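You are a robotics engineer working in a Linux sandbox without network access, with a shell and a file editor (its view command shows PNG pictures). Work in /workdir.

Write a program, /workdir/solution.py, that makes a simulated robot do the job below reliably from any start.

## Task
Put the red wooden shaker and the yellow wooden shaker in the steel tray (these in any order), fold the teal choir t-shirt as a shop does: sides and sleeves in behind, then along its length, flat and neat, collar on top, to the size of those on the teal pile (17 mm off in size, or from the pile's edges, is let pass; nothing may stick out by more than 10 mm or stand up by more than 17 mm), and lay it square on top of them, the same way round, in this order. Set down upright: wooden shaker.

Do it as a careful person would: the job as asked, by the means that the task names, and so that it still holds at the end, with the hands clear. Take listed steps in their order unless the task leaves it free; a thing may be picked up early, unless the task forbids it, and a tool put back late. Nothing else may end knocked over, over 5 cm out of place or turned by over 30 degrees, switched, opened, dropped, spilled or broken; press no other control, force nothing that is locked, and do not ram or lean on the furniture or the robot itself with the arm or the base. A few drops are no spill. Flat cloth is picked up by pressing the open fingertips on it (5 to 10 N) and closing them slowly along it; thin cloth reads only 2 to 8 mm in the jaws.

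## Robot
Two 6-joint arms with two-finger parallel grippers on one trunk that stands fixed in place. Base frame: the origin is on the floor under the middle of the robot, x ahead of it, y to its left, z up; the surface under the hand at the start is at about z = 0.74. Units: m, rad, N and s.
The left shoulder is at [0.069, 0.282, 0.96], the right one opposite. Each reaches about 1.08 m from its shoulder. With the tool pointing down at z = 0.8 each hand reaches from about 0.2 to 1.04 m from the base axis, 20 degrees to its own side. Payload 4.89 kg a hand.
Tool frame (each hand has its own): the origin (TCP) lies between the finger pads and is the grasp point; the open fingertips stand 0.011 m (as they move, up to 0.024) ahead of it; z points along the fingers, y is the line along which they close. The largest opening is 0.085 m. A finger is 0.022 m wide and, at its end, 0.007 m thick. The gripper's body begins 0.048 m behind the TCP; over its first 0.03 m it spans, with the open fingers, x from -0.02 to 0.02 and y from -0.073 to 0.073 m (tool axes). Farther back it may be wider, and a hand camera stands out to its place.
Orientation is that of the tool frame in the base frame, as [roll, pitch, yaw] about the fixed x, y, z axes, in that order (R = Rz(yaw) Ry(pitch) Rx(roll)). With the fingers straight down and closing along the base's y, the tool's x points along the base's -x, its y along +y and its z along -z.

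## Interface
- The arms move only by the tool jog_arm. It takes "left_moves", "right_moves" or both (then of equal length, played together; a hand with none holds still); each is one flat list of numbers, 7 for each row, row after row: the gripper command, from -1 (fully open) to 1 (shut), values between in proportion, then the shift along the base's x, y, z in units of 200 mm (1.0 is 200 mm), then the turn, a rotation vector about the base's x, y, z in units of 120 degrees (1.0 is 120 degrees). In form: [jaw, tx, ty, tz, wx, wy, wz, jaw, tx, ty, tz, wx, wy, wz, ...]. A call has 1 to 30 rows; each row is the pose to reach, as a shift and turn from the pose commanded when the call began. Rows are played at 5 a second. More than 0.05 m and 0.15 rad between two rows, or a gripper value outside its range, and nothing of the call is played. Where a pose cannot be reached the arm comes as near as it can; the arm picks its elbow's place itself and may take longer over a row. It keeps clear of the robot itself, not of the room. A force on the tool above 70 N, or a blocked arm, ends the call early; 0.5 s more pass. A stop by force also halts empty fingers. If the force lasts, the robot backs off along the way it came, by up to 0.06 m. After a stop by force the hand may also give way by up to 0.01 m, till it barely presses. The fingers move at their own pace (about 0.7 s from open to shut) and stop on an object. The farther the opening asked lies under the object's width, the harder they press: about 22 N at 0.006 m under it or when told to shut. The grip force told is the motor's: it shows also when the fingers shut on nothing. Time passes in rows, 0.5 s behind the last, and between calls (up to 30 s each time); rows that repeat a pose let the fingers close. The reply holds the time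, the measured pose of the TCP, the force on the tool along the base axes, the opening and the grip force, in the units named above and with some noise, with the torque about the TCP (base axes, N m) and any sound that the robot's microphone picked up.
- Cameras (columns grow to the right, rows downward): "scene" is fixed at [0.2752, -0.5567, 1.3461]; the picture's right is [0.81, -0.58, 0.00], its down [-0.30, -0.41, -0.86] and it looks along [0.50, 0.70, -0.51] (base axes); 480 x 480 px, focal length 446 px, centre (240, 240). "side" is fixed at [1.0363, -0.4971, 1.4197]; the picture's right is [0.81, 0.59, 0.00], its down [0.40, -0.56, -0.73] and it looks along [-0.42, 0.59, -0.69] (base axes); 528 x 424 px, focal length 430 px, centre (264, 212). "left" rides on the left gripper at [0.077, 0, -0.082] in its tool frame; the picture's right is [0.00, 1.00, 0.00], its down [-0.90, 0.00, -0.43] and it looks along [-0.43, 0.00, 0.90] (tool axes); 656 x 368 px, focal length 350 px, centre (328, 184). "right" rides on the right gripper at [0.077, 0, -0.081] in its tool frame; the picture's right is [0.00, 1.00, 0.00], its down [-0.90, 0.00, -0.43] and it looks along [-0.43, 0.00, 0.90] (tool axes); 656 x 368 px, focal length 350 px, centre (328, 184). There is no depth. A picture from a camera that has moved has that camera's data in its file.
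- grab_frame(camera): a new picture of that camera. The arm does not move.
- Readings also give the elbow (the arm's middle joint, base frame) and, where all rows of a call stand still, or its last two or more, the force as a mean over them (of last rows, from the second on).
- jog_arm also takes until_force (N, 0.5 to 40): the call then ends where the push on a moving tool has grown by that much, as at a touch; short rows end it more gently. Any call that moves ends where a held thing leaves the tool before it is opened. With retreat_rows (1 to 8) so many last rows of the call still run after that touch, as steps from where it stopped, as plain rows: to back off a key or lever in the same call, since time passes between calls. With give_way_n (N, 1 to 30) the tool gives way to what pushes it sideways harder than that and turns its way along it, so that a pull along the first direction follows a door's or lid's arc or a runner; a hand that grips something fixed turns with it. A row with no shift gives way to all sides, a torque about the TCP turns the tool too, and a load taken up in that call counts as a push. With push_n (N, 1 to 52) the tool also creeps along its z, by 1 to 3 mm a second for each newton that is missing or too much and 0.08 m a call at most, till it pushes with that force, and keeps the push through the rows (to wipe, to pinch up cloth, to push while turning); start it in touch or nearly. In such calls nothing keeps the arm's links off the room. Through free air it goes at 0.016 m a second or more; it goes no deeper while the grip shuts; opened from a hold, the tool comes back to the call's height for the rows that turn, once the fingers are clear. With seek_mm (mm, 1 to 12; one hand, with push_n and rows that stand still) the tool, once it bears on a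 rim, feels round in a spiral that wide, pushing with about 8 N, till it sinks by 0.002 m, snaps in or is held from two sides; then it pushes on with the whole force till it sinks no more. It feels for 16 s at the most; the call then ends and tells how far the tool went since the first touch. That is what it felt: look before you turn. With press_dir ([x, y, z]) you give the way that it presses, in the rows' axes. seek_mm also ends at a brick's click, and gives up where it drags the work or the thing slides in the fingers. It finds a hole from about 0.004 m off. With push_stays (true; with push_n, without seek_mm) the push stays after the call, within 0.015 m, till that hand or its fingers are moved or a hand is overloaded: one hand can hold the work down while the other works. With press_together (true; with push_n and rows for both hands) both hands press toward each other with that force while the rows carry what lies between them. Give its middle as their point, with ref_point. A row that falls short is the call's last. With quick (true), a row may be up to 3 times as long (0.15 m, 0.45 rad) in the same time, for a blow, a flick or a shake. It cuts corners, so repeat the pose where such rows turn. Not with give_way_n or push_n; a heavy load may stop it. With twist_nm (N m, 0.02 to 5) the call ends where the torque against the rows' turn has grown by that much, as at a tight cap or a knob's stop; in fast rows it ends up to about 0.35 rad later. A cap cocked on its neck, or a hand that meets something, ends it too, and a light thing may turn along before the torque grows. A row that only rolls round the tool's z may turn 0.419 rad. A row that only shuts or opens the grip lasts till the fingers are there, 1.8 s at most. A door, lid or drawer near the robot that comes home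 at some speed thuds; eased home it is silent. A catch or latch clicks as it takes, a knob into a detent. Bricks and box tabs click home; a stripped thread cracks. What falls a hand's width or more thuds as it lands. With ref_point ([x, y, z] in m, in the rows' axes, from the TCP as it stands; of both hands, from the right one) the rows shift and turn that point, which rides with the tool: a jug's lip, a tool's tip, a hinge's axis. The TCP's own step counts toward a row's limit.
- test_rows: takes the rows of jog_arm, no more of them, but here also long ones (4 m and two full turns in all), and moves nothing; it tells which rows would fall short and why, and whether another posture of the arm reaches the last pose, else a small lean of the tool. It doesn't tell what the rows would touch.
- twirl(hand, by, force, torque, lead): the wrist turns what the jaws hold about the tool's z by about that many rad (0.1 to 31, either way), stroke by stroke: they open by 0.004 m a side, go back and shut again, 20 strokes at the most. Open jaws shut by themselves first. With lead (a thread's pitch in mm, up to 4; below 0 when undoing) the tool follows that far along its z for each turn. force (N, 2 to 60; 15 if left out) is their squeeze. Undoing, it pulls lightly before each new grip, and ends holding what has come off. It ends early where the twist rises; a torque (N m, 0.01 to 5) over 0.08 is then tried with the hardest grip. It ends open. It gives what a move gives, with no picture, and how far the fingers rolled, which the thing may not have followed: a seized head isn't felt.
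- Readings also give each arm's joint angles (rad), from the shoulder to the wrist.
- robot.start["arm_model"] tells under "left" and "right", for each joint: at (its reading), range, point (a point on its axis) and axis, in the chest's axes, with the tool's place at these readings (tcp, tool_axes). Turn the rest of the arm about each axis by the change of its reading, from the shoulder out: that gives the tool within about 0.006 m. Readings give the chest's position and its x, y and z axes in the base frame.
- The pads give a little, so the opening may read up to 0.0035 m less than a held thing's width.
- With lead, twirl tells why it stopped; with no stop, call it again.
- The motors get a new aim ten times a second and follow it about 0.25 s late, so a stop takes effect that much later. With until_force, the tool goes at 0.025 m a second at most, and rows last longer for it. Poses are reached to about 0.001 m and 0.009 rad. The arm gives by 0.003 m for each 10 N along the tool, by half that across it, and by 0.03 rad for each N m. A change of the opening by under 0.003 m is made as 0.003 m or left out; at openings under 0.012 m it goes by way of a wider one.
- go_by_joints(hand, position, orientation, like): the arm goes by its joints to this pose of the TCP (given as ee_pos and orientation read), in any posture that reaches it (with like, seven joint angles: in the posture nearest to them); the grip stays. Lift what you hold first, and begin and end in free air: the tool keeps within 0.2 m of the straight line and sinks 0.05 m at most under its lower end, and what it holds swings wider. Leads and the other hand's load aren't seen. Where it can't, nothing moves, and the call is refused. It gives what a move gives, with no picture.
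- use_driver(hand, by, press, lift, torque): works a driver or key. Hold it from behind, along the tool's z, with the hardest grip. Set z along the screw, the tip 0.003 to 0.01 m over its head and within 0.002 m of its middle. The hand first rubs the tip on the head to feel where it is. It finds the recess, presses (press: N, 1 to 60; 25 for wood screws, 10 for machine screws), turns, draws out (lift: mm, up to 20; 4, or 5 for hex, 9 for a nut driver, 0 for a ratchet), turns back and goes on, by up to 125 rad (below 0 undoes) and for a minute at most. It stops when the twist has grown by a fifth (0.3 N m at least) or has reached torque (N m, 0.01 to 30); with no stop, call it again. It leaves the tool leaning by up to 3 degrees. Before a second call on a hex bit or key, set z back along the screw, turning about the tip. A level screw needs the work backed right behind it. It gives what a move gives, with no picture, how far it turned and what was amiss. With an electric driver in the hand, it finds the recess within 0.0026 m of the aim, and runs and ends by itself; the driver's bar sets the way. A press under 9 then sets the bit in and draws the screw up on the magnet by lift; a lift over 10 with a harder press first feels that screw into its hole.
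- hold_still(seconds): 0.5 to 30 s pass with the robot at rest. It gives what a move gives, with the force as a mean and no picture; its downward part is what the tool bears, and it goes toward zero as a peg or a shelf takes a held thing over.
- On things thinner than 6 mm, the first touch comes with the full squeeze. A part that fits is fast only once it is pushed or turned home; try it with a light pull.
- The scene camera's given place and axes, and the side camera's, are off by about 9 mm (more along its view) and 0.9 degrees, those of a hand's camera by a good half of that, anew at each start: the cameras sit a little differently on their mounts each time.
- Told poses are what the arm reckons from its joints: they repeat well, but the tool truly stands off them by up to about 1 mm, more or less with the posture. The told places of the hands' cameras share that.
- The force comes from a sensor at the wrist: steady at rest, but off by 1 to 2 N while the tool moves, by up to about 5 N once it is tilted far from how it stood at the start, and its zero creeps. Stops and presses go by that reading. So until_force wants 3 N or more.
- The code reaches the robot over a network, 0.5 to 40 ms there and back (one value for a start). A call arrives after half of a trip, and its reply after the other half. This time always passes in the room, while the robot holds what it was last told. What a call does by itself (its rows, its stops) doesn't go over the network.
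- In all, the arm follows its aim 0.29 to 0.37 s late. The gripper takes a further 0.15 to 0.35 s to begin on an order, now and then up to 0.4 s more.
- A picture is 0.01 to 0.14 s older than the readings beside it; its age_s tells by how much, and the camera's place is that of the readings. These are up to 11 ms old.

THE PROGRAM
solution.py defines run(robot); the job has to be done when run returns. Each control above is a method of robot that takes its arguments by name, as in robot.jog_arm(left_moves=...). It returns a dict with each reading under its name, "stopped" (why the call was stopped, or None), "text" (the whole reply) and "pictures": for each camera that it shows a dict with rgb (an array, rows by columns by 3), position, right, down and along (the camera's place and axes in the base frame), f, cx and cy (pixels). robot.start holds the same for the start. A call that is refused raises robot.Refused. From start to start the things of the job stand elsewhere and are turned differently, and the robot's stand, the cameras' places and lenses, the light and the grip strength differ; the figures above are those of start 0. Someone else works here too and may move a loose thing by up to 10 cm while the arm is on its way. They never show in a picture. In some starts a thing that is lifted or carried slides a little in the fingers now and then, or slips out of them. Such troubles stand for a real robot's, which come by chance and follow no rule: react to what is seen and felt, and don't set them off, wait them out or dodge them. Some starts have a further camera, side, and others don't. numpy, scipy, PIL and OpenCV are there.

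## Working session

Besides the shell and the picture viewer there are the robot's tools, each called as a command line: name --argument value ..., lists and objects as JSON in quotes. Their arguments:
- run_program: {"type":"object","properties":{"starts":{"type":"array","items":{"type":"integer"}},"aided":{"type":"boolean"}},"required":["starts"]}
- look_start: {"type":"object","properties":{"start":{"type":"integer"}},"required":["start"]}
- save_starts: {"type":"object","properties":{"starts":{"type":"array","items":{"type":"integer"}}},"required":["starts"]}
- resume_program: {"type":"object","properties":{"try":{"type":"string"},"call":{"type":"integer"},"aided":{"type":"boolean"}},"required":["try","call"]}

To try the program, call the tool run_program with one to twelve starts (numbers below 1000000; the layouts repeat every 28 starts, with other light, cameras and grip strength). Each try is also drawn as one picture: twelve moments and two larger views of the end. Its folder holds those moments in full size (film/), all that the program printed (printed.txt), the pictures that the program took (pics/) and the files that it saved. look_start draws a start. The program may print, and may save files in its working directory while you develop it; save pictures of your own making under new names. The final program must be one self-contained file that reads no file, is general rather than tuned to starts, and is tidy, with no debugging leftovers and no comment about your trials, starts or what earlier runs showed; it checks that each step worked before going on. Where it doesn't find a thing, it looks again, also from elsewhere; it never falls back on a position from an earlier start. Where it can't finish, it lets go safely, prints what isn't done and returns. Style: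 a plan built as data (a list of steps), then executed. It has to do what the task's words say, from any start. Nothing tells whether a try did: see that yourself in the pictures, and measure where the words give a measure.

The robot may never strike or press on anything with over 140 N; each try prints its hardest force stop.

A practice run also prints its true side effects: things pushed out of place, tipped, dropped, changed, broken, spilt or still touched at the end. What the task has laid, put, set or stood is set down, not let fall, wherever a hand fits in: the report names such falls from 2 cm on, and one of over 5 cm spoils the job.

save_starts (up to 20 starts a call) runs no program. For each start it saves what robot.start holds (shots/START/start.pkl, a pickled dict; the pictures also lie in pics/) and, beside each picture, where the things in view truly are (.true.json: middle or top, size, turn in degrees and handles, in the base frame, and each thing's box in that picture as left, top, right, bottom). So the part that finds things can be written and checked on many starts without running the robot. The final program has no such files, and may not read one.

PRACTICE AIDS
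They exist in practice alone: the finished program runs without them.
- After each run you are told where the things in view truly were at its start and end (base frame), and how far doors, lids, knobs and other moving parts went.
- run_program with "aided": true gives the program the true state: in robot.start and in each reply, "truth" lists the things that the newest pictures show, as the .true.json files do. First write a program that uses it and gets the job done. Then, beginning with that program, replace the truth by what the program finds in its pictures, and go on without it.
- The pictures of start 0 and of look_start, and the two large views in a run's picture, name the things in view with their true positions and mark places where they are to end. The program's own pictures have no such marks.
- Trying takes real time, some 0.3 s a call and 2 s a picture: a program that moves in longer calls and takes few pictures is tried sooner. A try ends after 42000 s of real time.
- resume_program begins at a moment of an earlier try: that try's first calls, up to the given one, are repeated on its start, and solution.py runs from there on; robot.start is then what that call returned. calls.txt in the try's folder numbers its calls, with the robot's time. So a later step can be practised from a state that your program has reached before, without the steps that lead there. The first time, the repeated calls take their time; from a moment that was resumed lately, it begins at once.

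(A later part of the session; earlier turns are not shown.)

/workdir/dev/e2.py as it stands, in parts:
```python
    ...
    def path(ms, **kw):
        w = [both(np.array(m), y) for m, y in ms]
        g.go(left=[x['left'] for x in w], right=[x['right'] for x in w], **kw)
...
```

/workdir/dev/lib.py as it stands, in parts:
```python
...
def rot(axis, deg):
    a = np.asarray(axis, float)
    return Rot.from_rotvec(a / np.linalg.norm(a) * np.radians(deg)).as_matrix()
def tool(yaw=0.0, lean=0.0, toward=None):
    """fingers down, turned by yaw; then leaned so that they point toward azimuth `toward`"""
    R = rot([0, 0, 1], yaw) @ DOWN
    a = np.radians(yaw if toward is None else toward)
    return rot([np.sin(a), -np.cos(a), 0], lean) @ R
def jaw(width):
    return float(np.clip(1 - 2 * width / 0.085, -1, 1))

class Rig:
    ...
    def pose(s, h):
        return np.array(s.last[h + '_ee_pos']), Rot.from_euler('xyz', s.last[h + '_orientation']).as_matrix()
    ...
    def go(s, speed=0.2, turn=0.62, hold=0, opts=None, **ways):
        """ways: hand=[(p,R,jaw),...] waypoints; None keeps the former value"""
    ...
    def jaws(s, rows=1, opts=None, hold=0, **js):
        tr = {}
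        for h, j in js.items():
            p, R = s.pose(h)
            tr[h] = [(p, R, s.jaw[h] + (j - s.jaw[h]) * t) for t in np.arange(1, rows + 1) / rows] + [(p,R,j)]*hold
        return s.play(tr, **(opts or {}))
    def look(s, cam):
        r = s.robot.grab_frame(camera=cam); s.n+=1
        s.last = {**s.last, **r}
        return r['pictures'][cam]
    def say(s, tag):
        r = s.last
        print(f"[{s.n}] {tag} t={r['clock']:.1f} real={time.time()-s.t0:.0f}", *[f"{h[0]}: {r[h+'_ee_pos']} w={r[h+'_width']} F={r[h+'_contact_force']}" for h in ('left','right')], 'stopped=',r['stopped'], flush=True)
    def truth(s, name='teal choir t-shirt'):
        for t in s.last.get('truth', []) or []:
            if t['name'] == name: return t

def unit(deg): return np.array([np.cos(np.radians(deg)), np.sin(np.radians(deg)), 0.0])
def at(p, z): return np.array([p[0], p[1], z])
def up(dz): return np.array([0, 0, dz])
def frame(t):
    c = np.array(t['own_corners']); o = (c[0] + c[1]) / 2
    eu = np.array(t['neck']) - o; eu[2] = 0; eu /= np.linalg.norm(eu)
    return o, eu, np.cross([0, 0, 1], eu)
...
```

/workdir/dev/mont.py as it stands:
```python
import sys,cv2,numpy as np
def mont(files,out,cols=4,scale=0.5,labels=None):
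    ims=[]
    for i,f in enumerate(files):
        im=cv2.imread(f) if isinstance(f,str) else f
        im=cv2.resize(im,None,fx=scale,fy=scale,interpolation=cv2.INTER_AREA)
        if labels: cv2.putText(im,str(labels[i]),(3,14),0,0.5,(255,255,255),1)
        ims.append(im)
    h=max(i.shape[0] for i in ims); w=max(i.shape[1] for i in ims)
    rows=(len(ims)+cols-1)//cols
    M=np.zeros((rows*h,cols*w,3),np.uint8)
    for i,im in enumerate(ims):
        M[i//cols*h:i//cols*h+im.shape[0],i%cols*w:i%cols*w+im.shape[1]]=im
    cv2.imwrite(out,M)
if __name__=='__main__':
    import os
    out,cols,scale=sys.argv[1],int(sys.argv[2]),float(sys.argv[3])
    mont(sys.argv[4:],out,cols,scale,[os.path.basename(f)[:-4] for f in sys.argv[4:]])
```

run_program --starts '[0]' --aided true

```text
start 0: the program ran to its end; ended at 59 s after 38 calls; force stops 0; side effects: none; picture: runs/006_start0/film.png
truly, at the start (base frame, m): wooden shaker middle [0.663, 0.058, 0.77], turned -112.0 degrees; choir tray top [0.825, 0.125, 0.744], turned -78.0 degrees; wooden shaker middle [0.667, 0.221, 0.77], turned -91.0 degrees; teal choir t-shirt middle [0.882, -0.23, 0.742], its own corners (two of the hem, then the upper outer ends) [[0.65, -0.064, 0.742], [0.651, -0.397, 0.742], [0.997, -0.482, 0.743], [0.996, 0.022, 0.743]], the middle of its top edge [1.085, -0.23, 0.742], 100% lying open; steel tray middle [0.825, 0.125, 0.755], turned -78.0 degrees
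truly, at the end (base frame, m): wooden shaker middle [0.833, 0.092, 0.774], turned -108.0 degrees; choir tray top [0.825, 0.125, 0.744], turned -78.0 degrees; wooden shaker middle [0.818, 0.157, 0.774], turned -91.0 degrees; teal choir t-shirt middle [0.771, -0.237, 0.747], its own corners (two of the hem, then the upper outer ends) [[0.797, 0.016, 0.744], [0.62, -0.061, 0.753], [0.712, -0.43, 0.742], [0.779, -0.298, 0.741]], the middle of its top edge [0.811, -0.42, 0.742], 57% lying open; steel tray middle [0.825, 0.125, 0.755], turned -78.0 degrees
.3] stopped= None
[16] pinched t=32.4 real=137 l: [0.6693, -0.1383, 0.7663] w=0.0041 F=[0.7, -0.7, 7.1] r: [0.8502, -0.2001, 0.95] w=0.0852 F=[-0.1, 0.2, 0.3] stopped= None
[18] dragged t=34.3 real=173 l: [0.5373, -0.1381, 0.7742] w=0.0041 F=[0.3, 0.0, 0.6] r: [0.8502, -0.2002, 0.9499] w=0.0852 F=[-0.1, -0.1, 0.5] stopped= None
{'name': 'teal choir t-shirt', 'centre': [0.757, -0.199, 0.742], 'corners': [[0.583, -0.372, 0.729], [0.942, -0.332, 0.742], [0.84, 0.05, 0.754], [0.518, -0.096, 0.708]], 'top_z': 0.763, 'own_corners': [[0.518, -0.096, 0.708], [0.574, -0.368, 0.696], [0.894, -0.435, 0.743], [0.84, 0.05, 0.754]], 'lies_open': 0.98, 'neck': [0.959, -0.176, 0.742]}
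[21] pressed t=37.0 real=220 l: [0.5375, -0.1382, 0.7743] w=0.0041 F=[0.9, -0.3, 0.9] r: [0.9208, -0.1378, 0.7656] w=0.0355 F=[-0.3, -0.3, 2.9] stopped= None
[22] pinched t=44.9 real=351 l: [0.5374, -0.1382, 0.7744] w=0.0041 F=[0.6, 0.0, 0.7] r: [0.9209, -0.138, 0.7667] w=0.0067 F=[-1.1, -0.6, 7.4] stopped= None
[25] hanging t=46.4 real=375 l: [0.5362, -0.1381, 0.9005] w=0.0041 F=[-0.2, -0.5, 0.3] r: [0.9213, -0.1375, 0.886] w=0.0031 F=[-0.2, -0.3, -0.3] stopped= None
{'name': 'teal choir t-shirt', 'centre': [0.755, -0.174, 0.79], 'corners': [[0.881, -0.36, 0.743], [0.973, -0.153, 0.776], [0.515, -0.125, 0.859], [0.552, -0.27, 0.708]], 'top_z': 0.89, 'own_corners': [[0.507, -0.135, 0.826], [0.558, -0.278, 0.702], [0.89, -0.352, 0.742], [0.838, -0.048, 0.743]], 'lies_open': 0.55, 'neck': [0.951, -0.138, 0.816]}
[29] laid t=52.5 real=478 l: [0.8499, -0.0062, 0.7712] w=0.0041 F=[-0.5, -1.3, 3.0] r: [0.8501, -0.394, 0.771] w=0.0031 F=[-0.7, -0.1, 3.1] stopped= None
{'name': 'teal choir t-shirt', 'centre': [0.772, -0.237, 0.748], 'corners': [[0.699, -0.431, 0.743], [0.858, -0.415, 0.753], [0.852, 0.011, 0.741], [0.62, -0.061, 0.753]], 'top_z': 0.769, 'own_corners': [[0.805, 0.02, 0.745], [0.62, -0.061, 0.753], [0.712, -0.43, 0.742], [0.779, -0.298, 0.741]], 'lies_open': 0.56, 'neck': [0.816, -0.418, 0.742]}
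[35] done t=58.5 real=517 l: [0.7203, 0.1007, 1.0003] w=0.03 F=[1.4, -0.1, 0.4] r: [0.6603, -0.2002, 1.0796] w=0.0305 F=[0.8, 0.3, 0.2] stopped= None
{'name': 'teal choir t-shirt', 'centre': [0.771, -0.237, 0.747], 'corners': [[0.699, -0.431, 0.743], [0.845, -0.433, 0.753], [0.856, 0.008, 0.742], [0.62, -0.061, 0.753]], 'top_z': 0.769, 'own_corners': [[0.797, 0.016, 0.744], [0.62, -0.061, 0.753], [0.712, -0.43, 0.742], [0.779, -0.298, 0.741]], 'lies_open': 0.57, 'neck': [0.811, -0.42, 0.742]}
```

```bash
cd /workdir; cat runs/006_start0/calls.txt | tr '\n' ';'; grep '^\[\|STOP' runs/006_start0/printed.txt | cut -c1-330 | head -12;  grep STOP runs/006_start0/printed.txt; python3 dev/mont.py dev/m.png 4 0.6 runs/006_start0/pics/0{0[1-9],[1-9]?}_*.png
```

```text
1 2.9 s jog_arm;2 5.2 s jog_arm;3 7.9 s jog_arm;4 8.9 s jog_arm;5 10.2 s jog_arm;6 11.4 s jog_arm;7 13.9 s jog_arm;8 16.2 s jog_arm;9 18.8 s jog_arm;10 19.9 s jog_arm;11 21.1 s jog_arm;12 22.4 s jog_arm;13 24.9 s jog_arm;14 26.1 s jog_arm;15 27.0 s jog_arm;16 32.4 s jog_arm;17 32.4 s grab_frame;18 34.3 s jog_arm;19 34.3 s grab_frame;20 36.2 s jog_arm;21 37.0 s jog_arm;22 44.9 s jog_arm;23 44.9 s grab_frame;24 44.9 s grab_frame;25 46.4 s jog_arm;26 46.4 s grab_frame;27 46.4 s grab_frame;28 46.4 s grab_frame;29 52.5 s jog_arm;30 52.5 s grab_frame;31 52.5 s grab_frame;32 52.5 s grab_frame;33 54.0 s jog_arm;34 55.2 s jog_arm;35 58.5 s jog_arm;36 58.5 s grab_frame;37 58.5 s grab_frame;38 58.5 s grab_frame;[2] shaker t=5.2 real=8 l: [0.6627, 0.0582, 0.7854] w=0.0415 F=[0.8, -1.0, 1.1] r: [0.6413, -0.2238, 1.0808] w=0.0852 F=[0.2, -0.3, 0.1] stopped= None
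[8] shaker t=16.2 real=24 l: [0.6672, 0.2206, 0.7848] w=0.042 F=[0.5, -0.3, 0.8] r: [0.6413, -0.2238, 1.0808] w=0.0852 F=[0.4, -0.1, 0.1] stopped= None
[15] pressed t=27.0 real=53 l: [0.6689, -0.1386, 0.7655] w=0.036 F=[0.9, 0.7, 3.4] r: [0.8502, -0.2001, 0.9499] w=0.0852 F=[-0.1, -0.1, 0.3] stopped= None
[16] pinched t=32.4 real=137 l: [0.6693, -0.1383, 0.7663] w=0.0041 F=[0.7, -0.7, 7.1] r: [0.8502, -0.2001, 0.95] w=0.0852 F=[-0.1, 0.2, 0.3] stopped= None
[18] dragged t=34.3 real=173 l: [0.5373, -0.1381, 0.7742] w=0.0041 F=[0.3, 0.0, 0.6] r: [0.8502, -0.2002, 0.9499] w=0.0852 F=[-0.1, -0.1, 0.5] stopped= None
[21] pressed t=37.0 real=220 l: [0.5375, -0.1382, 0.7743] w=0.0041 F=[0.9, -0.3, 0.9] r: [0.9208, -0.1378, 0.7656] w=0.0355 F=[-0.3, -0.3, 2.9] stopped= None
[22] pinched t=44.9 real=351 l: [0.5374, -0.1382, 0.7744] w=0.0041 F=[0.6, 0.0, 0.7] r: [0.9209, -0.138, 0.7667] w=0.0067 F=[-1.1, -0.6, 7.4] stopped= None
[25] hanging t=46.4 real=375 l: [0.5362, -0.1381, 0.9005] w=0.0041 F=[-0.2, -0.5, 0.3] r: [0.9213, -0.1375, 0.886] w=0.0031 F=[-0.2, -0.3, -0.3] stopped= None
[29] laid t=52.5 real=478 l: [0.8499, -0.0062, 0.7712] w=0.0041 F=[-0.5, -1.3, 3.0] r: [0.8501, -0.394, 0.771] w=0.0031 F=[-0.7, -0.1, 3.1] stopped= None
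[35] done t=58.5 real=517 l: [0.7203, 0.1007, 1.0003] w=0.03 F=[1.4, -0.1, 0.4] r: [0.6603, -0.2002, 1.0796] w=0.0305 F=[0.8, 0.3, 0.2] stopped= None[ WARN:0@0.011] global loadsave.cpp:275 findDecoder imread_('runs/006_start0/pics/00[1-9]_*.png'): can't open/read file: check file path/integrity
Traceback (most recent call last):
  File "/workdir/dev/mont.py", line 18, in <module>
    mont(sys.argv[4:],out,cols,scale,[os.path.basename(f)[:-4] for f in sys.argv[4:]])
    ~~~~^^^^^^^^^^^^^^^^^^^^^^^^^^^^^^^^^^^^^^^^^^^^^^^^^^^^^^^^^^^^^^^^^^^^^^^^^^^^^^
  File "/workdir/dev/mont.py", line 6, in mont
    im=cv2.resize(im,None,fx=scale,fy=scale,interpolation=cv2.INTER_AREA)
cv2.error: OpenCV(4.12.0) /io/opencv/modules/imgproc/src/resize.cpp:4208: error: (-215:Assertion failed) !ssize.empty() in function 'resize'
```

View /workdir/dev/m.png

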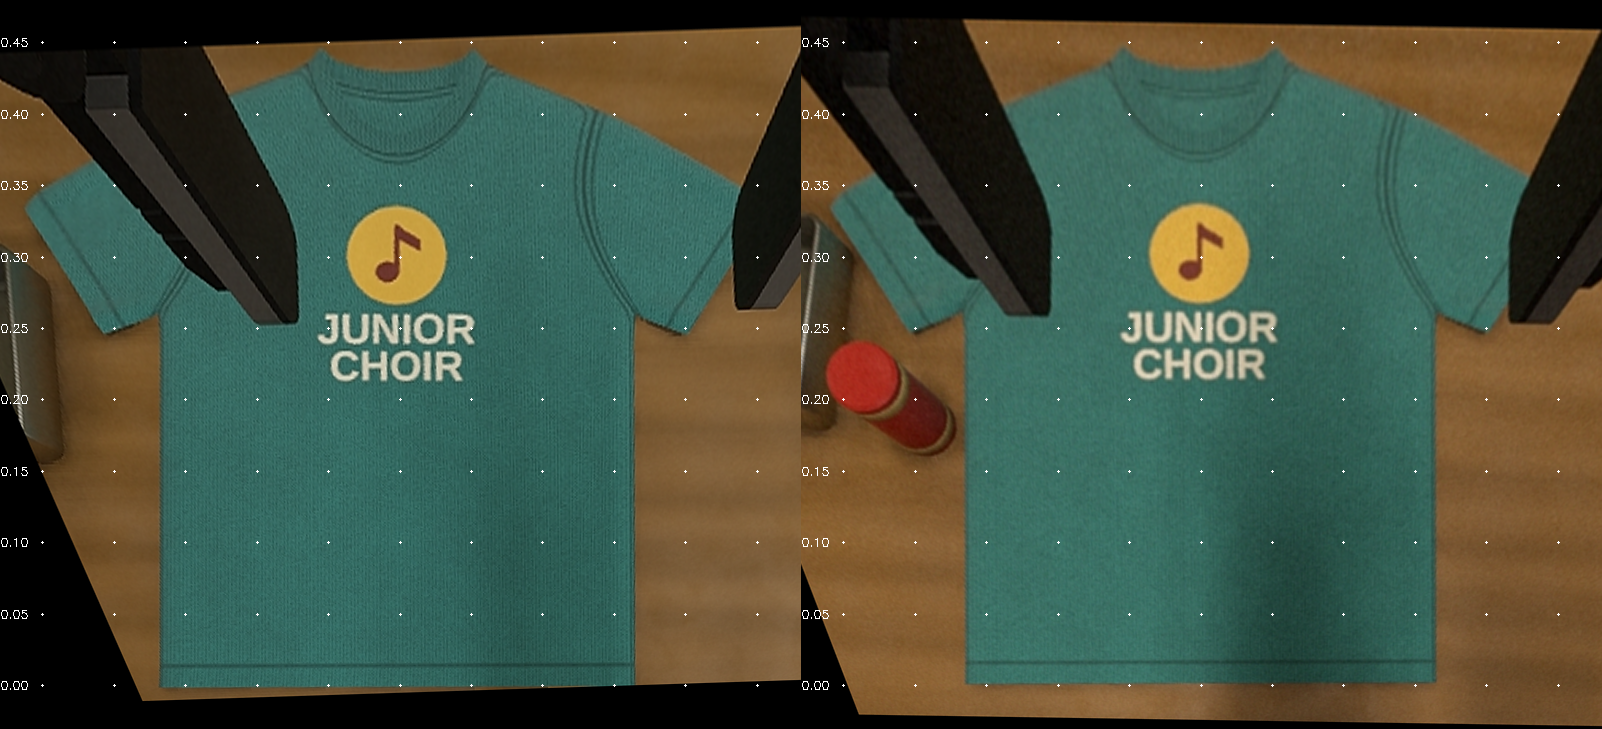

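```bash
cd /workdir; cat > dev/v.py <<'E'
# usage: v.py run_prefix cols scale [first [last]] : montage of a run's pictures into dev/m.png
import sys,glob,os
sys.path.insert(0,'/workdir/dev')
from mont import mont
d=sorted(glob.glob(f'/workdir/runs/{sys.argv[1]}*'))[0]
fs=[f for f in sorted(glob.glob(d+'/pics/*.png')) if not os.path.basename(f).startswith('000')]
a=int(sys.argv[4]) if len(sys.argv)>4 else 0; b=int(sys.argv[5]) if len(sys.argv)>5 else 999
fs=[f for f in fs if a<=int(os.path.basename(f)[:3])<=b]
if os.path.exists('/workdir/dev/m.png'): os.remove('/workdir/dev/m.png')
mont(fs,'/workdir/dev/m.png',int(sys.argv[2]),float(sys.argv[3]),[os.path.basename(f)[:-4] for f in fs])
E
python3 dev/v.py 006 4 0.58
```

```text
(no output)
```

View /workdir/dev/m.png

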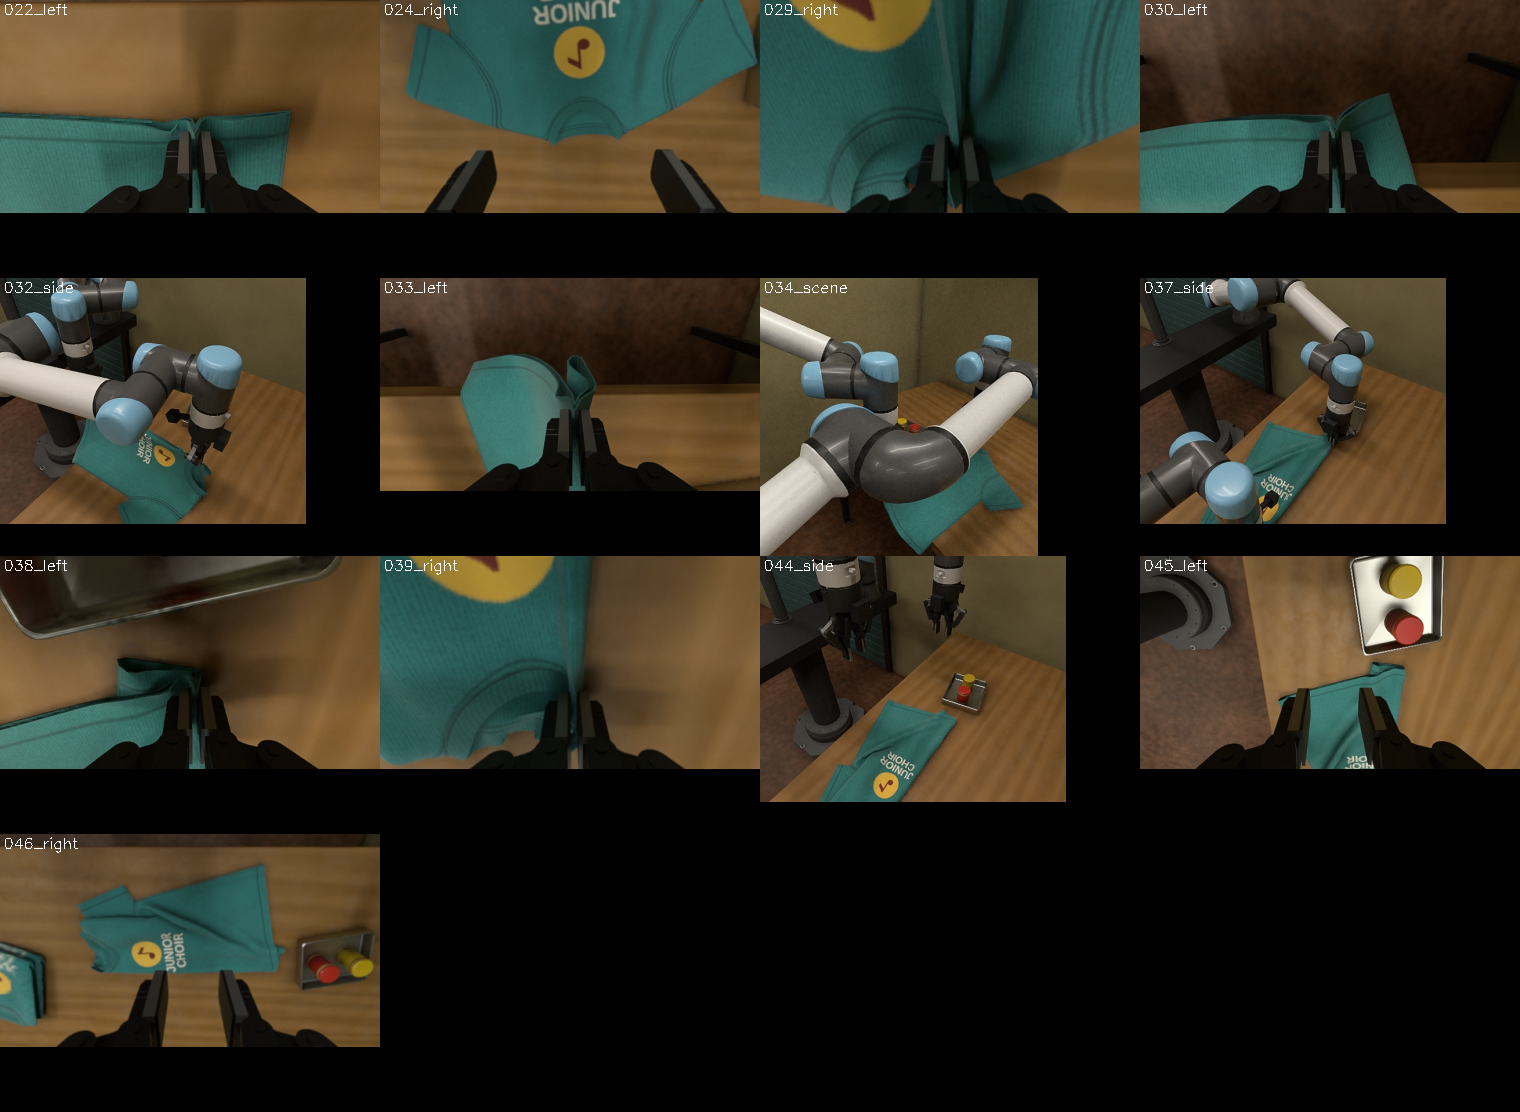

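```bash
cd /workdir
cat >> dev/lib.py <<'E'

def links(h, p, R):
    """shoulder-to-wrist stretch and the joints' places"""
    sg = 1.0 if h == 'right' else -1.0
    base = np.array([0.06, -0.42 * sg, 0.96]); W = p - 0.242 * R[:, 2]; d = W - base
    az = np.arctan2(d[1], d[0]) - sg * np.arcsin(min(1, 0.134 / np.hypot(d[0], d[1])))
    e = np.array([np.cos(az), np.sin(az), 0]); n = np.array([-e[1], e[0], 0])
    a5 = np.cross(R[:, 2], n); a5 /= np.linalg.norm(a5)
    P5 = W - 0.1 * a5; P4 = P5 - sg * 0.134 * n
    s = np.linalg.norm(P4 - base); sc = min(s, 0.816)
    k = (P4 - base) / s; m = np.cross(k, n); a = (sc**2 + 0.425**2 - 0.392**2) / (2 * sc)
    E = base + a * k + np.sqrt(0.425**2 - a * a) * m
    return s, dict(base=base, E=E, P4=P4, P5=P5, W=W, n=sg * n)
_play = Rig.play
def play(s, tracks, **kw):
    for h, t in tracks.items():
        m = max(links(h, p, R)[0] for p, R, j in t)
        if m > 0.812: print('REACH', h, round(m, 3))
    r = _play(s, tracks, **kw)
    if not r['stopped'] and 'push_n' not in kw:
        for h, t in tracks.items():
            if np.linalg.norm(s.pose(h)[0] - t[-1][0]) > 0.012:
                print('SHORT', h, [l for l in r['text'].split('\n') if not l.startswith(('left_', 'right_', 'chest'))])
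                raise SystemExit
    return r
Rig.play = play
def pinch(g, width=0.036, z=0.7645, force=7, rows=4, above=0.035, **pts):
    g.go(**{h: [(at(p, z + above), R, jaw(width)), (at(p, z),)] for h, (p, R) in pts.items()})
    g.say('pressed')
    tr = {}
    for h in pts:
        p, R = g.pose(h); j0 = jaw(width)
        js = list(j0 + (1 - j0) * np.arange(1, rows + 1) / rows) + [1.0, 1.0, 1.0]
        tr[h] = [(p + R[:, 0] * 0.0004 * (i % 2 - 0.5), R, j) for i, j in enumerate(js)]
    g.play(tr, push_n=force)
    g.say('pinched')
class Pair:
    def __init__(s, g, pull=0.004):
        s.g = g; A, B = g.pose('left')[0], g.pose('right')[0]
        s.L = np.linalg.norm((A - B)[:2]) + pull; s.mid = (A + B) / 2
        s.yaw = np.degrees(np.arctan2(*(B - A)[1::-1])); s.R = {h: g.pose(h)[1] for h in ('left', 'right')}
    def path(s, ms, **kw):
        w = {'left': [], 'right': []}
        for m, y, *roll in ms:
            for h, k in (('left', -0.5), ('right', 0.5)):
                w[h].append((np.array(m) + k * s.L * unit(y), rot(unit(y), roll[0] if roll else 0) @ rot([0, 0, 1], y - s.yaw) @ s.R[h]))
        s.g.go(**w, **kw)
def azim(v): return np.degrees(np.arctan2(v[1], v[0]))
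def brief(g):
    t = g.truth(); print('   shirt', t and (t['own_corners'], t['neck'], t['top_z']))
E
cat > dev/e3.py <<'E'
def run(robot):
    g = Rig(robot)
    g.look('right')
    o, eu, ev = frame(g.truth())
    A = o + 0.018 * eu + 0.092 * ev; C = o + 0.018 * eu - 0.12 * ev
    g.go(left=(at(A, 0.88), tool(0), jaw(0.036)), right=(at(C, 0.88), tool(0), jaw(0.036)))
    pinch(g, left=(A, tool(0)), right=(C, tool(0)))
    P = Pair(g, 0.0)
    P.path([(at(P.mid, 0.775), P.yaw), (at(P.mid - 0.16 * eu - 0.01 * ev, 0.775), P.yaw)], speed=0.2)
    g.jaws(right=jaw(0.036))
    g.go(right=[(at(g.pose('right')[0], 0.83),), ([0.85, -0.17, 0.92],)])
    g.say('dragged'); g.look('right'); brief(g)
    t = g.truth(); c = np.array(t['own_corners']); ev = at(c[3] - c[2], 0); ev /= np.linalg.norm(ev); eu = np.cross(ev, [0, 0, 1])
    B = np.array(t['neck']) - 0.035 * eu + 0.092 * ev
    pinch(g, right=(B, tool(azim(eu))))
    g.look('right')
    P = Pair(g); m0 = at(P.mid - 0.04 * eu, 0.90)
    P.path([(m0, P.yaw)] + [(m0 + (np.array([0.48, -0.2, 0.93]) - m0) * t, P.yaw + (-90 - P.yaw) * t) for t in np.arange(1, 13) / 12], speed=0.24, turn=0.7)
    g.say('hanging'); g.look('side'); g.look('left'); brief(g)
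    P.path([([0.55, -0.2, 0.81], -90), ([0.78, -0.2, 0.80], -90), ([0.85, -0.2, 0.770], -90)], speed=0.15)
    g.say('laid'); g.look('left'); brief(g)
    g.jaws(left=jaw(0.03), right=jaw(0.03))
    g.go(left=[(g.pose('left')[0] + [0.01, 0, 0.06],), ([0.70, 0.1, 0.95], tool(-90))], right=[(g.pose('right')[0] + [0.01, 0, 0.06],), ([0.72, -0.38, 1.02], tool(-90))])
    g.say('fold1'); g.look('side'); g.look('right'); brief(g)
    t = g.truth(); c = np.array(t['own_corners'])[1]; nk = np.array(t['neck'])
    y = azim(nk - c) - np.degrees(np.arctan2(0.166, 0.435)); eu, ev = unit(y), unit(y + 90); print('yaw', y)
    A = c + 0.074 * ev + 0.018 * eu; B = nk - 0.035 * eu - 0.092 * ev
    pinch(g, left=(A, tool(y)), right=(B, tool(y)))
    g.look('left')
    P = Pair(g); m = at(P.mid, 0.767)
    P.path([(m + a * ev + up(b), P.yaw) for a, b in [(0.02, 0.04), (0.10, 0.13), (0.17, 0.16)]], speed=0.2)
    g.say('up'); g.look('side'); g.look('left'); brief(g)
    P.path([(m + a * ev + up(b), P.yaw) for a, b in [(0.13, 0.10), (0.08, 0.04), (0.015, 0.004)]], speed=0.15)
    g.say('down'); g.look('left'); brief(g)
    g.jaws(left=jaw(0.03), right=jaw(0.03))
    g.go(left=[(g.pose('left')[0] + [-0.01, 0, 0.06],), ([0.70, 0.1, 0.95], tool(-90))], right=[(g.pose('right')[0] + [-0.01, 0, 0.06],), ([0.72, -0.38, 1.02], tool(-90))])
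    g.say('fold2'); g.look('side'); g.look('right'); brief(g)
E
cat dev/lib.py dev/e3.py > solution.py; python3 - <<'E'
exec(open('/workdir/dev/lib.py').read())
print(links('left',np.array([0.6512,0.324,1.0195]),tool(0)))
for p in ([0.92,-0.137,0.886],[0.89,-0.148,0.767],[0.85,-0.148,0.90],[0.85,-0.17,0.92]): print(links('right',np.array(p),tool(0))[0])
print(links('left',np.array([0.86,-0.007,0.83]),tool(-90))[0])
E
```

```text
(np.float64(0.5700240331544525), {'base': array([0.06, 0.42, 0.96]), 'E': array([0.16719936, 0.42694123, 1.37119961]), 'P4': array([0.54275051, 0.45125843, 1.2615    ]), 'P5': array([0.55140898, 0.31753846, 1.2615    ]), 'W': array([0.6512, 0.324 , 1.2615]), 'n': array([ 0.06461539, -0.99791024, -0.        ])})
0.8129439779756454
0.7646637018201277
0.7472029533036406
0.7455915035955916
0.8047007591965394
```

resume_program --try "006_start0" --call 12 --aided true

```text
start 0: the program ran to its end; ended at 73 s after 32 calls; force stops 0; side effects: none; picture: runs/007_start0/film.png
truly, at the start (base frame, m): wooden shaker middle [0.663, 0.058, 0.77], turned -112.0 degrees; choir tray top [0.825, 0.125, 0.744], turned -78.0 degrees; wooden shaker middle [0.667, 0.221, 0.77], turned -91.0 degrees; teal choir t-shirt middle [0.882, -0.23, 0.742], its own corners (two of the hem, then the upper outer ends) [[0.65, -0.064, 0.742], [0.651, -0.397, 0.742], [0.997, -0.482, 0.743], [0.996, 0.022, 0.743]], the middle of its top edge [1.085, -0.23, 0.742], 100% lying open; steel tray middle [0.825, 0.125, 0.755], turned -78.0 degrees
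truly, at the end (base frame, m): wooden shaker middle [0.833, 0.092, 0.774], turned -108.0 degrees; choir tray top [0.825, 0.125, 0.744], turned -78.0 degrees; wooden shaker middle [0.818, 0.157, 0.774], turned -91.0 degrees; teal choir t-shirt middle [0.773, -0.227, 0.747], its own corners (two of the hem, then the upper outer ends) [[0.797, 0.004, 0.742], [0.746, -0.002, 0.741], [0.814, -0.346, 0.745], [0.711, -0.342, 0.742]], the middle of its top edge [0.775, -0.423, 0.742], 51% lying open; steel tray middle [0.825, 0.125, 0.755], turned -78.0 degrees; folded teal t-shirt middle [0.898, -0.654, 0.771], turned -106.0 degrees; folded teal t-shirt middle [0.897, -0.651, 0.75], turned -109.0 degrees
0.355, 0.636], [0.817, -0.493, 0.742], [0.83, 0.009, 0.742]], [0.916, -0.245, 0.742], 0.759)
[9] pressed t=38.2 real=234 l: [0.5093, -0.1484, 0.7715] w=0.0036 F=[0.2, -0.1, 0.2] r: [0.8827, -0.1524, 0.7654] w=0.036 F=[-1.1, -0.4, 4.8] stopped= None
[10] pinched t=41.9 real=307 l: [0.5091, -0.1485, 0.7717] w=0.0036 F=[0.1, -0.3, 0.3] r: [0.8837, -0.1523, 0.7663] w=0.0036 F=[-1.8, -0.1, 7.8] stopped= None
[12] hanging t=45.7 real=370 l: [0.4804, -0.011, 0.9291] w=0.0036 F=[1.2, -0.3, 0.1] r: [0.4793, -0.3893, 0.9264] w=0.0031 F=[0.3, 0.5, -0.4] stopped= None
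   shirt ([[0.489, 0.009, 0.849], [0.467, 0.001, 0.661], [0.423, -0.339, 0.577], [0.507, -0.341, 0.76]], [0.471, -0.425, 0.824], 0.917)
[15] laid t=49.6 real=435 l: [0.8495, -0.0104, 0.7715] w=0.0036 F=[-0.6, -1.0, 2.9] r: [0.8502, -0.3896, 0.7707] w=0.0031 F=[-0.7, 0.4, 1.3] stopped= None
   shirt ([[0.803, 0.007, 0.742], [0.609, 0.002, 0.753], [0.558, -0.338, 0.683], [0.714, -0.343, 0.742]], [0.771, -0.424, 0.742], 0.763)
[18] fold1 t=53.3 real=473 l: [0.6998, 0.1006, 0.9494] w=0.0295 F=[0.7, -0.3, -0.6] r: [0.72, -0.3794, 1.0195] w=0.0305 F=[0.4, 0.1, -0.1] stopped= None
   shirt ([[0.795, 0.003, 0.742], [0.609, 0.002, 0.753], [0.563, -0.338, 0.681], [0.714, -0.342, 0.742]], [0.769, -0.424, 0.742], 0.761)
yaw -90.30179590589628
[21] pressed t=56.0 real=491 l: [0.6834, -0.0174, 0.7656] w=0.0355 F=[0.2, 0.2, 2.6] r: [0.6771, -0.3894, 0.7656] w=0.0365 F=[0.1, 0.5, 1.6] stopped= None
[22] pinched t=63.9 real=638 l: [0.6835, -0.0179, 0.7664] w=0.0089 F=[0.1, -0.8, 7.0] r: [0.678, -0.3889, 0.7664] w=0.0031 F=[1.0, -1.0, 6.8] stopped= None
REACH left 0.822
[24] up t=66.4 real=685 l: [0.8513, -0.0152, 0.9227] w=0.0041 F=[0.6, -0.2, 0.2] r: [0.8471, -0.3924, 0.9231] w=0.0031 F=[0.2, 1.0, -0.3] stopped= None
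   shirt ([[0.797, 0.004, 0.742], [0.836, -0.001, 0.841], [0.805, -0.347, 0.759], [0.712, -0.342, 0.742]], [0.846, -0.425, 0.818], 0.911)
[27] down t=69.0 real=731 l: [0.7003, -0.0172, 0.7724] w=0.0041 F=[0.5, 0.3, 1.5] r: [0.6932, -0.3906, 0.7724] w=0.0031 F=[0.7, 0.4, 2.0] stopped= None
   shirt ([[0.797, 0.004, 0.742], [0.743, -0.002, 0.741], [0.813, -0.347, 0.746], [0.711, -0.342, 0.742]], [0.772, -0.423, 0.742], 0.765)
[30] fold2 t=72.5 real=766 l: [0.6996, 0.101, 0.9494] w=0.03 F=[-0.2, -0.7, 0.0] r: [0.7195, -0.3799, 1.02] w=0.0305 F=[0.0, 0.4, -0.3] stopped= None
   shirt ([[0.797, 0.004, 0.742], [0.746, -0.002, 0.741], [0.814, -0.346, 0.745], [0.711, -0.342, 0.742]], [0.775, -0.423, 0.742], 0.765)
```

```bash
cd /workdir; cat runs/007_start0/calls.txt | tr '\n' ';'; head -9 runs/007_start0/printed.txt | cut -c1-230; python3 dev/v.py 007 4 0.58
```

```text
1 2.9 s jog_arm;2 5.2 s jog_arm;3 7.9 s jog_arm;4 8.9 s jog_arm;5 10.2 s jog_arm;6 11.4 s jog_arm;7 13.9 s jog_arm;8 16.2 s jog_arm;9 18.8 s jog_arm;10 19.9 s jog_arm;11 21.1 s jog_arm;12 22.4 s jog_arm;13 22.4 s grab_frame;14 24.9 s jog_arm;15 26.3 s jog_arm;16 29.8 s jog_arm;17 31.6 s jog_arm;18 33.1 s jog_arm;19 36.5 s jog_arm;20 36.5 s grab_frame;21 38.2 s jog_arm;22 41.9 s jog_arm;23 41.9 s grab_frame;24 45.7 s jog_arm;25 45.7 s grab_frame;26 45.7 s grab_frame;27 49.6 s jog_arm;28 49.6 s grab_frame;29 50.8 s jog_arm;30 53.3 s jog_arm;31 53.3 s grab_frame;32 53.3 s grab_frame;33 56.0 s jog_arm;34 63.9 s jog_arm;35 63.9 s grab_frame;36 66.4 s jog_arm;37 66.4 s grab_frame;38 66.4 s grab_frame;39 69.0 s jog_arm;40 69.0 s grab_frame;41 70.4 s jog_arm;42 72.5 s jog_arm;43 72.5 s grab_frame;44 72.5 s grab_frame;[3] pressed t=26.3 real=11 l: [0.6691, -0.1387, 0.7655] w=0.036 F=[0.1, 0.2, 3.5] r: [0.669, -0.3505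, 0.7657] w=0.0365 F=[0.1, -0.2, 1.6] stopped= None
[4] pinched t=29.8 real=73 l: [0.6694, -0.1394, 0.7666] w=0.0036 F=[0.0, -3.3, 5.8] r: [0.6689, -0.3488, 0.7665] w=0.0041 F=[-1.8, 3.3, 8.9] stopped= None
[7] dragged t=36.5 real=199 l: [0.5095, -0.1483, 0.7714] w=0.0036 F=[0.3, -0.3, 0.6] r: [0.8498, -0.1698, 0.9201] w=0.036 F=[0.2, 0.0, 0.3] stopped= None
   shirt ([[0.49, -0.104, 0.709], [0.565, -0.355, 0.636], [0.817, -0.493, 0.742], [0.83, 0.009, 0.742]], [0.916, -0.245, 0.742], 0.759)
[9] pressed t=38.2 real=234 l: [0.5093, -0.1484, 0.7715] w=0.0036 F=[0.2, -0.1, 0.2] r: [0.8827, -0.1524, 0.7654] w=0.036 F=[-1.1, -0.4, 4.8] stopped= None
[10] pinched t=41.9 real=307 l: [0.5091, -0.1485, 0.7717] w=0.0036 F=[0.1, -0.3, 0.3] r: [0.8837, -0.1523, 0.7663] w=0.0036 F=[-1.8, -0.1, 7.8] stopped= None
[12] hanging t=45.7 real=370 l: [0.4804, -0.011, 0.9291] w=0.0036 F=[1.2, -0.3, 0.1] r: [0.4793, -0.3893, 0.9264] w=0.0031 F=[0.3, 0.5, -0.4] stopped= None
   shirt ([[0.489, 0.009, 0.849], [0.467, 0.001, 0.661], [0.423, -0.339, 0.577], [0.507, -0.341, 0.76]], [0.471, -0.425, 0.824], 0.917)
[15] laid t=49.6 real=435 l: [0.8495, -0.0104, 0.7715] w=0.0036 F=[-0.6, -1.0, 2.9] r: [0.8502, -0.3896, 0.7707] w=0.0031 F=[-0.7, 0.4, 1.3] stopped= None
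```

View /workdir/dev/m.png

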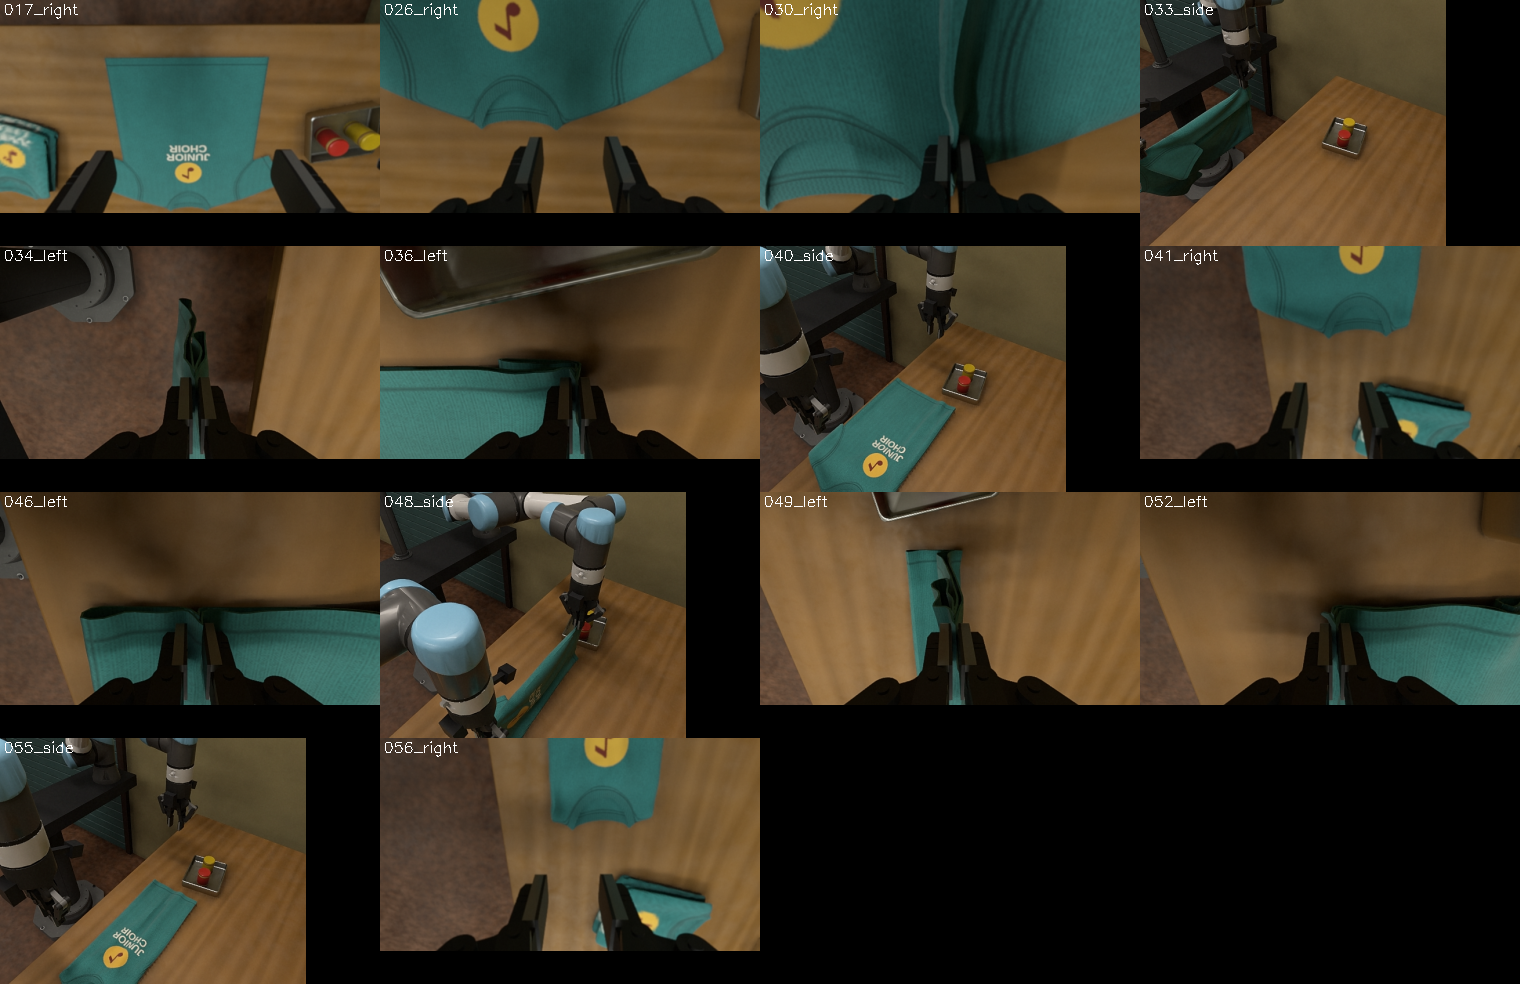

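```bash
cd /workdir
cat > dev/e4.py <<'E'
def run(robot):
    g = Rig(robot)
    g.go(right=([0.68, -0.21, 1.06], tool(0), jaw(0.085)), left=([0.62, 0.2, 0.95], tool(-65, 45), jaw(0.085)))
    g.look('right'); brief(g)
    M = np.array([0.773, -0.213, 0])
    pinch(g, right=(M, tool(0)))
    g.look('right'); g.look('left')
    g.go(right=(at(M, 0.87),), speed=0.12)
    g.say('half'); g.look('right'); g.look('left'); g.look('side'); brief(g)
    g.go(right=(at(M, 1.05),), speed=0.15)
    g.say('up'); g.look('right'); g.look('left'); g.look('side'); brief(g)
    C = np.array([0.898, -0.654, 0.782]); y = -16; e = unit(y)
    g.go(right=([0.80, -0.35, 1.06], tool(y + 90)), speed=0.15)
    g.say('turned'); g.look('right'); g.look('left'); g.look('side'); brief(g)
    R = tool(y + 90, 35, y)
    g.go(right=(C + 0.10 * e + up(0.26), R), speed=0.18)
    g.say('over'); g.look('right'); g.look('left'); brief(g)
    g.go(right=[(C + 0.07 * e + up(0.20), R), (C - 0.02 * e + up(0.09), tool(y + 90, 45, y)), (C - 0.11 * e + up(0.028), tool(y + 90, 55, y))], speed=0.12)
    g.say('laid'); g.look('right'); g.look('left'); brief(g)
    g.jaws(right=jaw(0.02))
    p, R = g.pose('right')
    g.go(right=[(p - 0.045 * e + up(0.01),), (p - 0.06 * e + up(0.1),), (C - 0.12 * e + up(0.25), tool(y), jaw(0.085))], speed=0.2)
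    g.say('done'); g.look('right'); brief(g)
E
cat dev/lib.py dev/e4.py > solution.py; python3 - <<'E'
exec(open('/workdir/dev/lib.py').read())
C = np.array([0.898, -0.654, 0.782]); y = -16; e = unit(y)
print(links('right',C + 0.10 * e + up(0.26),tool(y + 90, 35, y))[0],links('right',np.array([0.773, -0.213, 1.05]),tool(0))[0])
E
```

```text
0.7711924290022354 0.712345716192305
```

resume_program --try "007_start0" --call 42 --aided true

```text
start 0: the program ran to its end; ended at 105 s after 27 calls; force stops 0; side effects: none; picture: runs/008_start0/film.png
truly, at the start (base frame, m): wooden shaker middle [0.663, 0.058, 0.77], turned -112.0 degrees; choir tray top [0.825, 0.125, 0.744], turned -78.0 degrees; wooden shaker middle [0.667, 0.221, 0.77], turned -91.0 degrees; teal choir t-shirt middle [0.882, -0.23, 0.742], its own corners (two of the hem, then the upper outer ends) [[0.65, -0.064, 0.742], [0.651, -0.397, 0.742], [0.997, -0.482, 0.743], [0.996, 0.022, 0.743]], the middle of its top edge [1.085, -0.23, 0.742], 100% lying open; steel tray middle [0.825, 0.125, 0.755], turned -78.0 degrees
truly, at the end (base frame, m): wooden shaker middle [0.833, 0.092, 0.774], turned -108.0 degrees; choir tray top [0.825, 0.125, 0.744], turned -78.0 degrees; wooden shaker middle [0.818, 0.157, 0.774], turned -91.0 degrees; teal choir t-shirt middle [0.925, -0.661, 0.801], its own corners (two of the hem, then the upper outer ends) [[0.977, -0.612, 0.783], [0.938, -0.706, 0.783], [1.024, -0.69, 0.774], [1.031, -0.619, 0.751]], the middle of its top edge [0.995, -0.7, 0.788], 24% lying open; folded teal t-shirt middle [0.898, -0.654, 0.771], turned -106.0 degrees; steel tray middle [0.825, 0.125, 0.755], turned -78.0 degrees; folded teal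 t-shirt middle [0.897, -0.651, 0.75], turned -109.0 degrees
   shirt ([[0.797, 0.004, 0.742], [0.746, -0.002, 0.741], [0.814, -0.346, 0.745], [0.711, -0.342, 0.742]], [0.775, -0.423, 0.742], 0.765)
[3] pressed t=78.0 real=14 l: [0.6206, 0.1993, 0.9501] w=0.0852 F=[-0.2, -0.6, 1.5] r: [0.7732, -0.2125, 0.7655] w=0.036 F=[-0.5, 0.3, 4.2] stopped= None
[4] pinched t=85.7 real=151 l: [0.6204, 0.1992, 0.9502] w=0.0852 F=[0.1, -0.7, 1.5] r: [0.7736, -0.2128, 0.7666] w=0.0079 F=[0.1, -1.3, 7.1] stopped= None
[7] half t=87.4 real=174 l: [0.6206, 0.1991, 0.95] w=0.0852 F=[-0.1, -0.5, 1.8] r: [0.7727, -0.2131, 0.8677] w=0.0041 F=[0.3, 0.4, -0.2] stopped= None
   shirt ([[0.802, -0.022, 0.742], [0.747, -0.041, 0.741], [0.814, -0.328, 0.746], [0.711, -0.321, 0.741]], [0.755, -0.386, 0.742], 0.856)
[11] up t=89.5 real=199 l: [0.6206, 0.1991, 0.9501] w=0.0852 F=[-0.1, -0.7, 1.6] r: [0.7729, -0.2127, 1.0493] w=0.0041 F=[0.3, 0.0, -1.1] stopped= None
   shirt ([[0.821, -0.182, 0.784], [0.718, -0.168, 0.8], [0.787, -0.214, 0.799], [0.82, -0.206, 0.774]], [0.756, -0.228, 0.821], 1.036)
[15] turned t=92.3 real=254 l: [0.6206, 0.1991, 0.9501] w=0.0852 F=[-0.2, -0.5, 1.7] r: [0.8001, -0.3505, 1.0604] w=0.0041 F=[-0.1, 0.1, -0.5] stopped= None
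   shirt ([[0.792, -0.285, 0.795], [0.744, -0.383, 0.807], [0.81, -0.333, 0.808], [0.815, -0.299, 0.784]], [0.808, -0.361, 0.83], 1.046)
[19] over t=95.2 real=314 l: [0.6203, 0.1995, 0.9502] w=0.0852 F=[-0.5, 0.0, 1.9] r: [0.9941, -0.6816, 1.0428] w=0.0036 F=[-0.4, 0.2, 0.2] stopped= None
   shirt ([[0.995, -0.622, 0.783], [0.96, -0.718, 0.79], [1.032, -0.676, 0.792], [1.039, -0.628, 0.77]], [1.032, -0.702, 0.817], 1.031)
[22] laid t=98.7 real=362 l: [0.6204, 0.1995, 0.9502] w=0.0852 F=[-0.6, -0.2, 1.6] r: [0.7919, -0.6234, 0.8095] w=0.0036 F=[-0.5, 0.2, 1.1] stopped= None
   shirt ([[0.977, -0.612, 0.783], [0.938, -0.707, 0.783], [1.023, -0.689, 0.777], [1.033, -0.618, 0.755]], [0.994, -0.7, 0.788], 0.833)
[26] done t=104.7 real=389 l: [0.6204, 0.1994, 0.9502] w=0.0852 F=[0.8, -0.4, 1.4] r: [0.7827, -0.6209, 1.0321] w=0.0852 F=[0.7, 0.1, -0.5] stopped= None
   shirt ([[0.977, -0.612, 0.783], [0.938, -0.706, 0.783], [1.024, -0.69, 0.774], [1.031, -0.619, 0.751]], [0.995, -0.7, 0.788], 0.836)
```

```bash
cd /workdir; python3 dev/v.py 008 4 0.58
```

```text
(no output)
```

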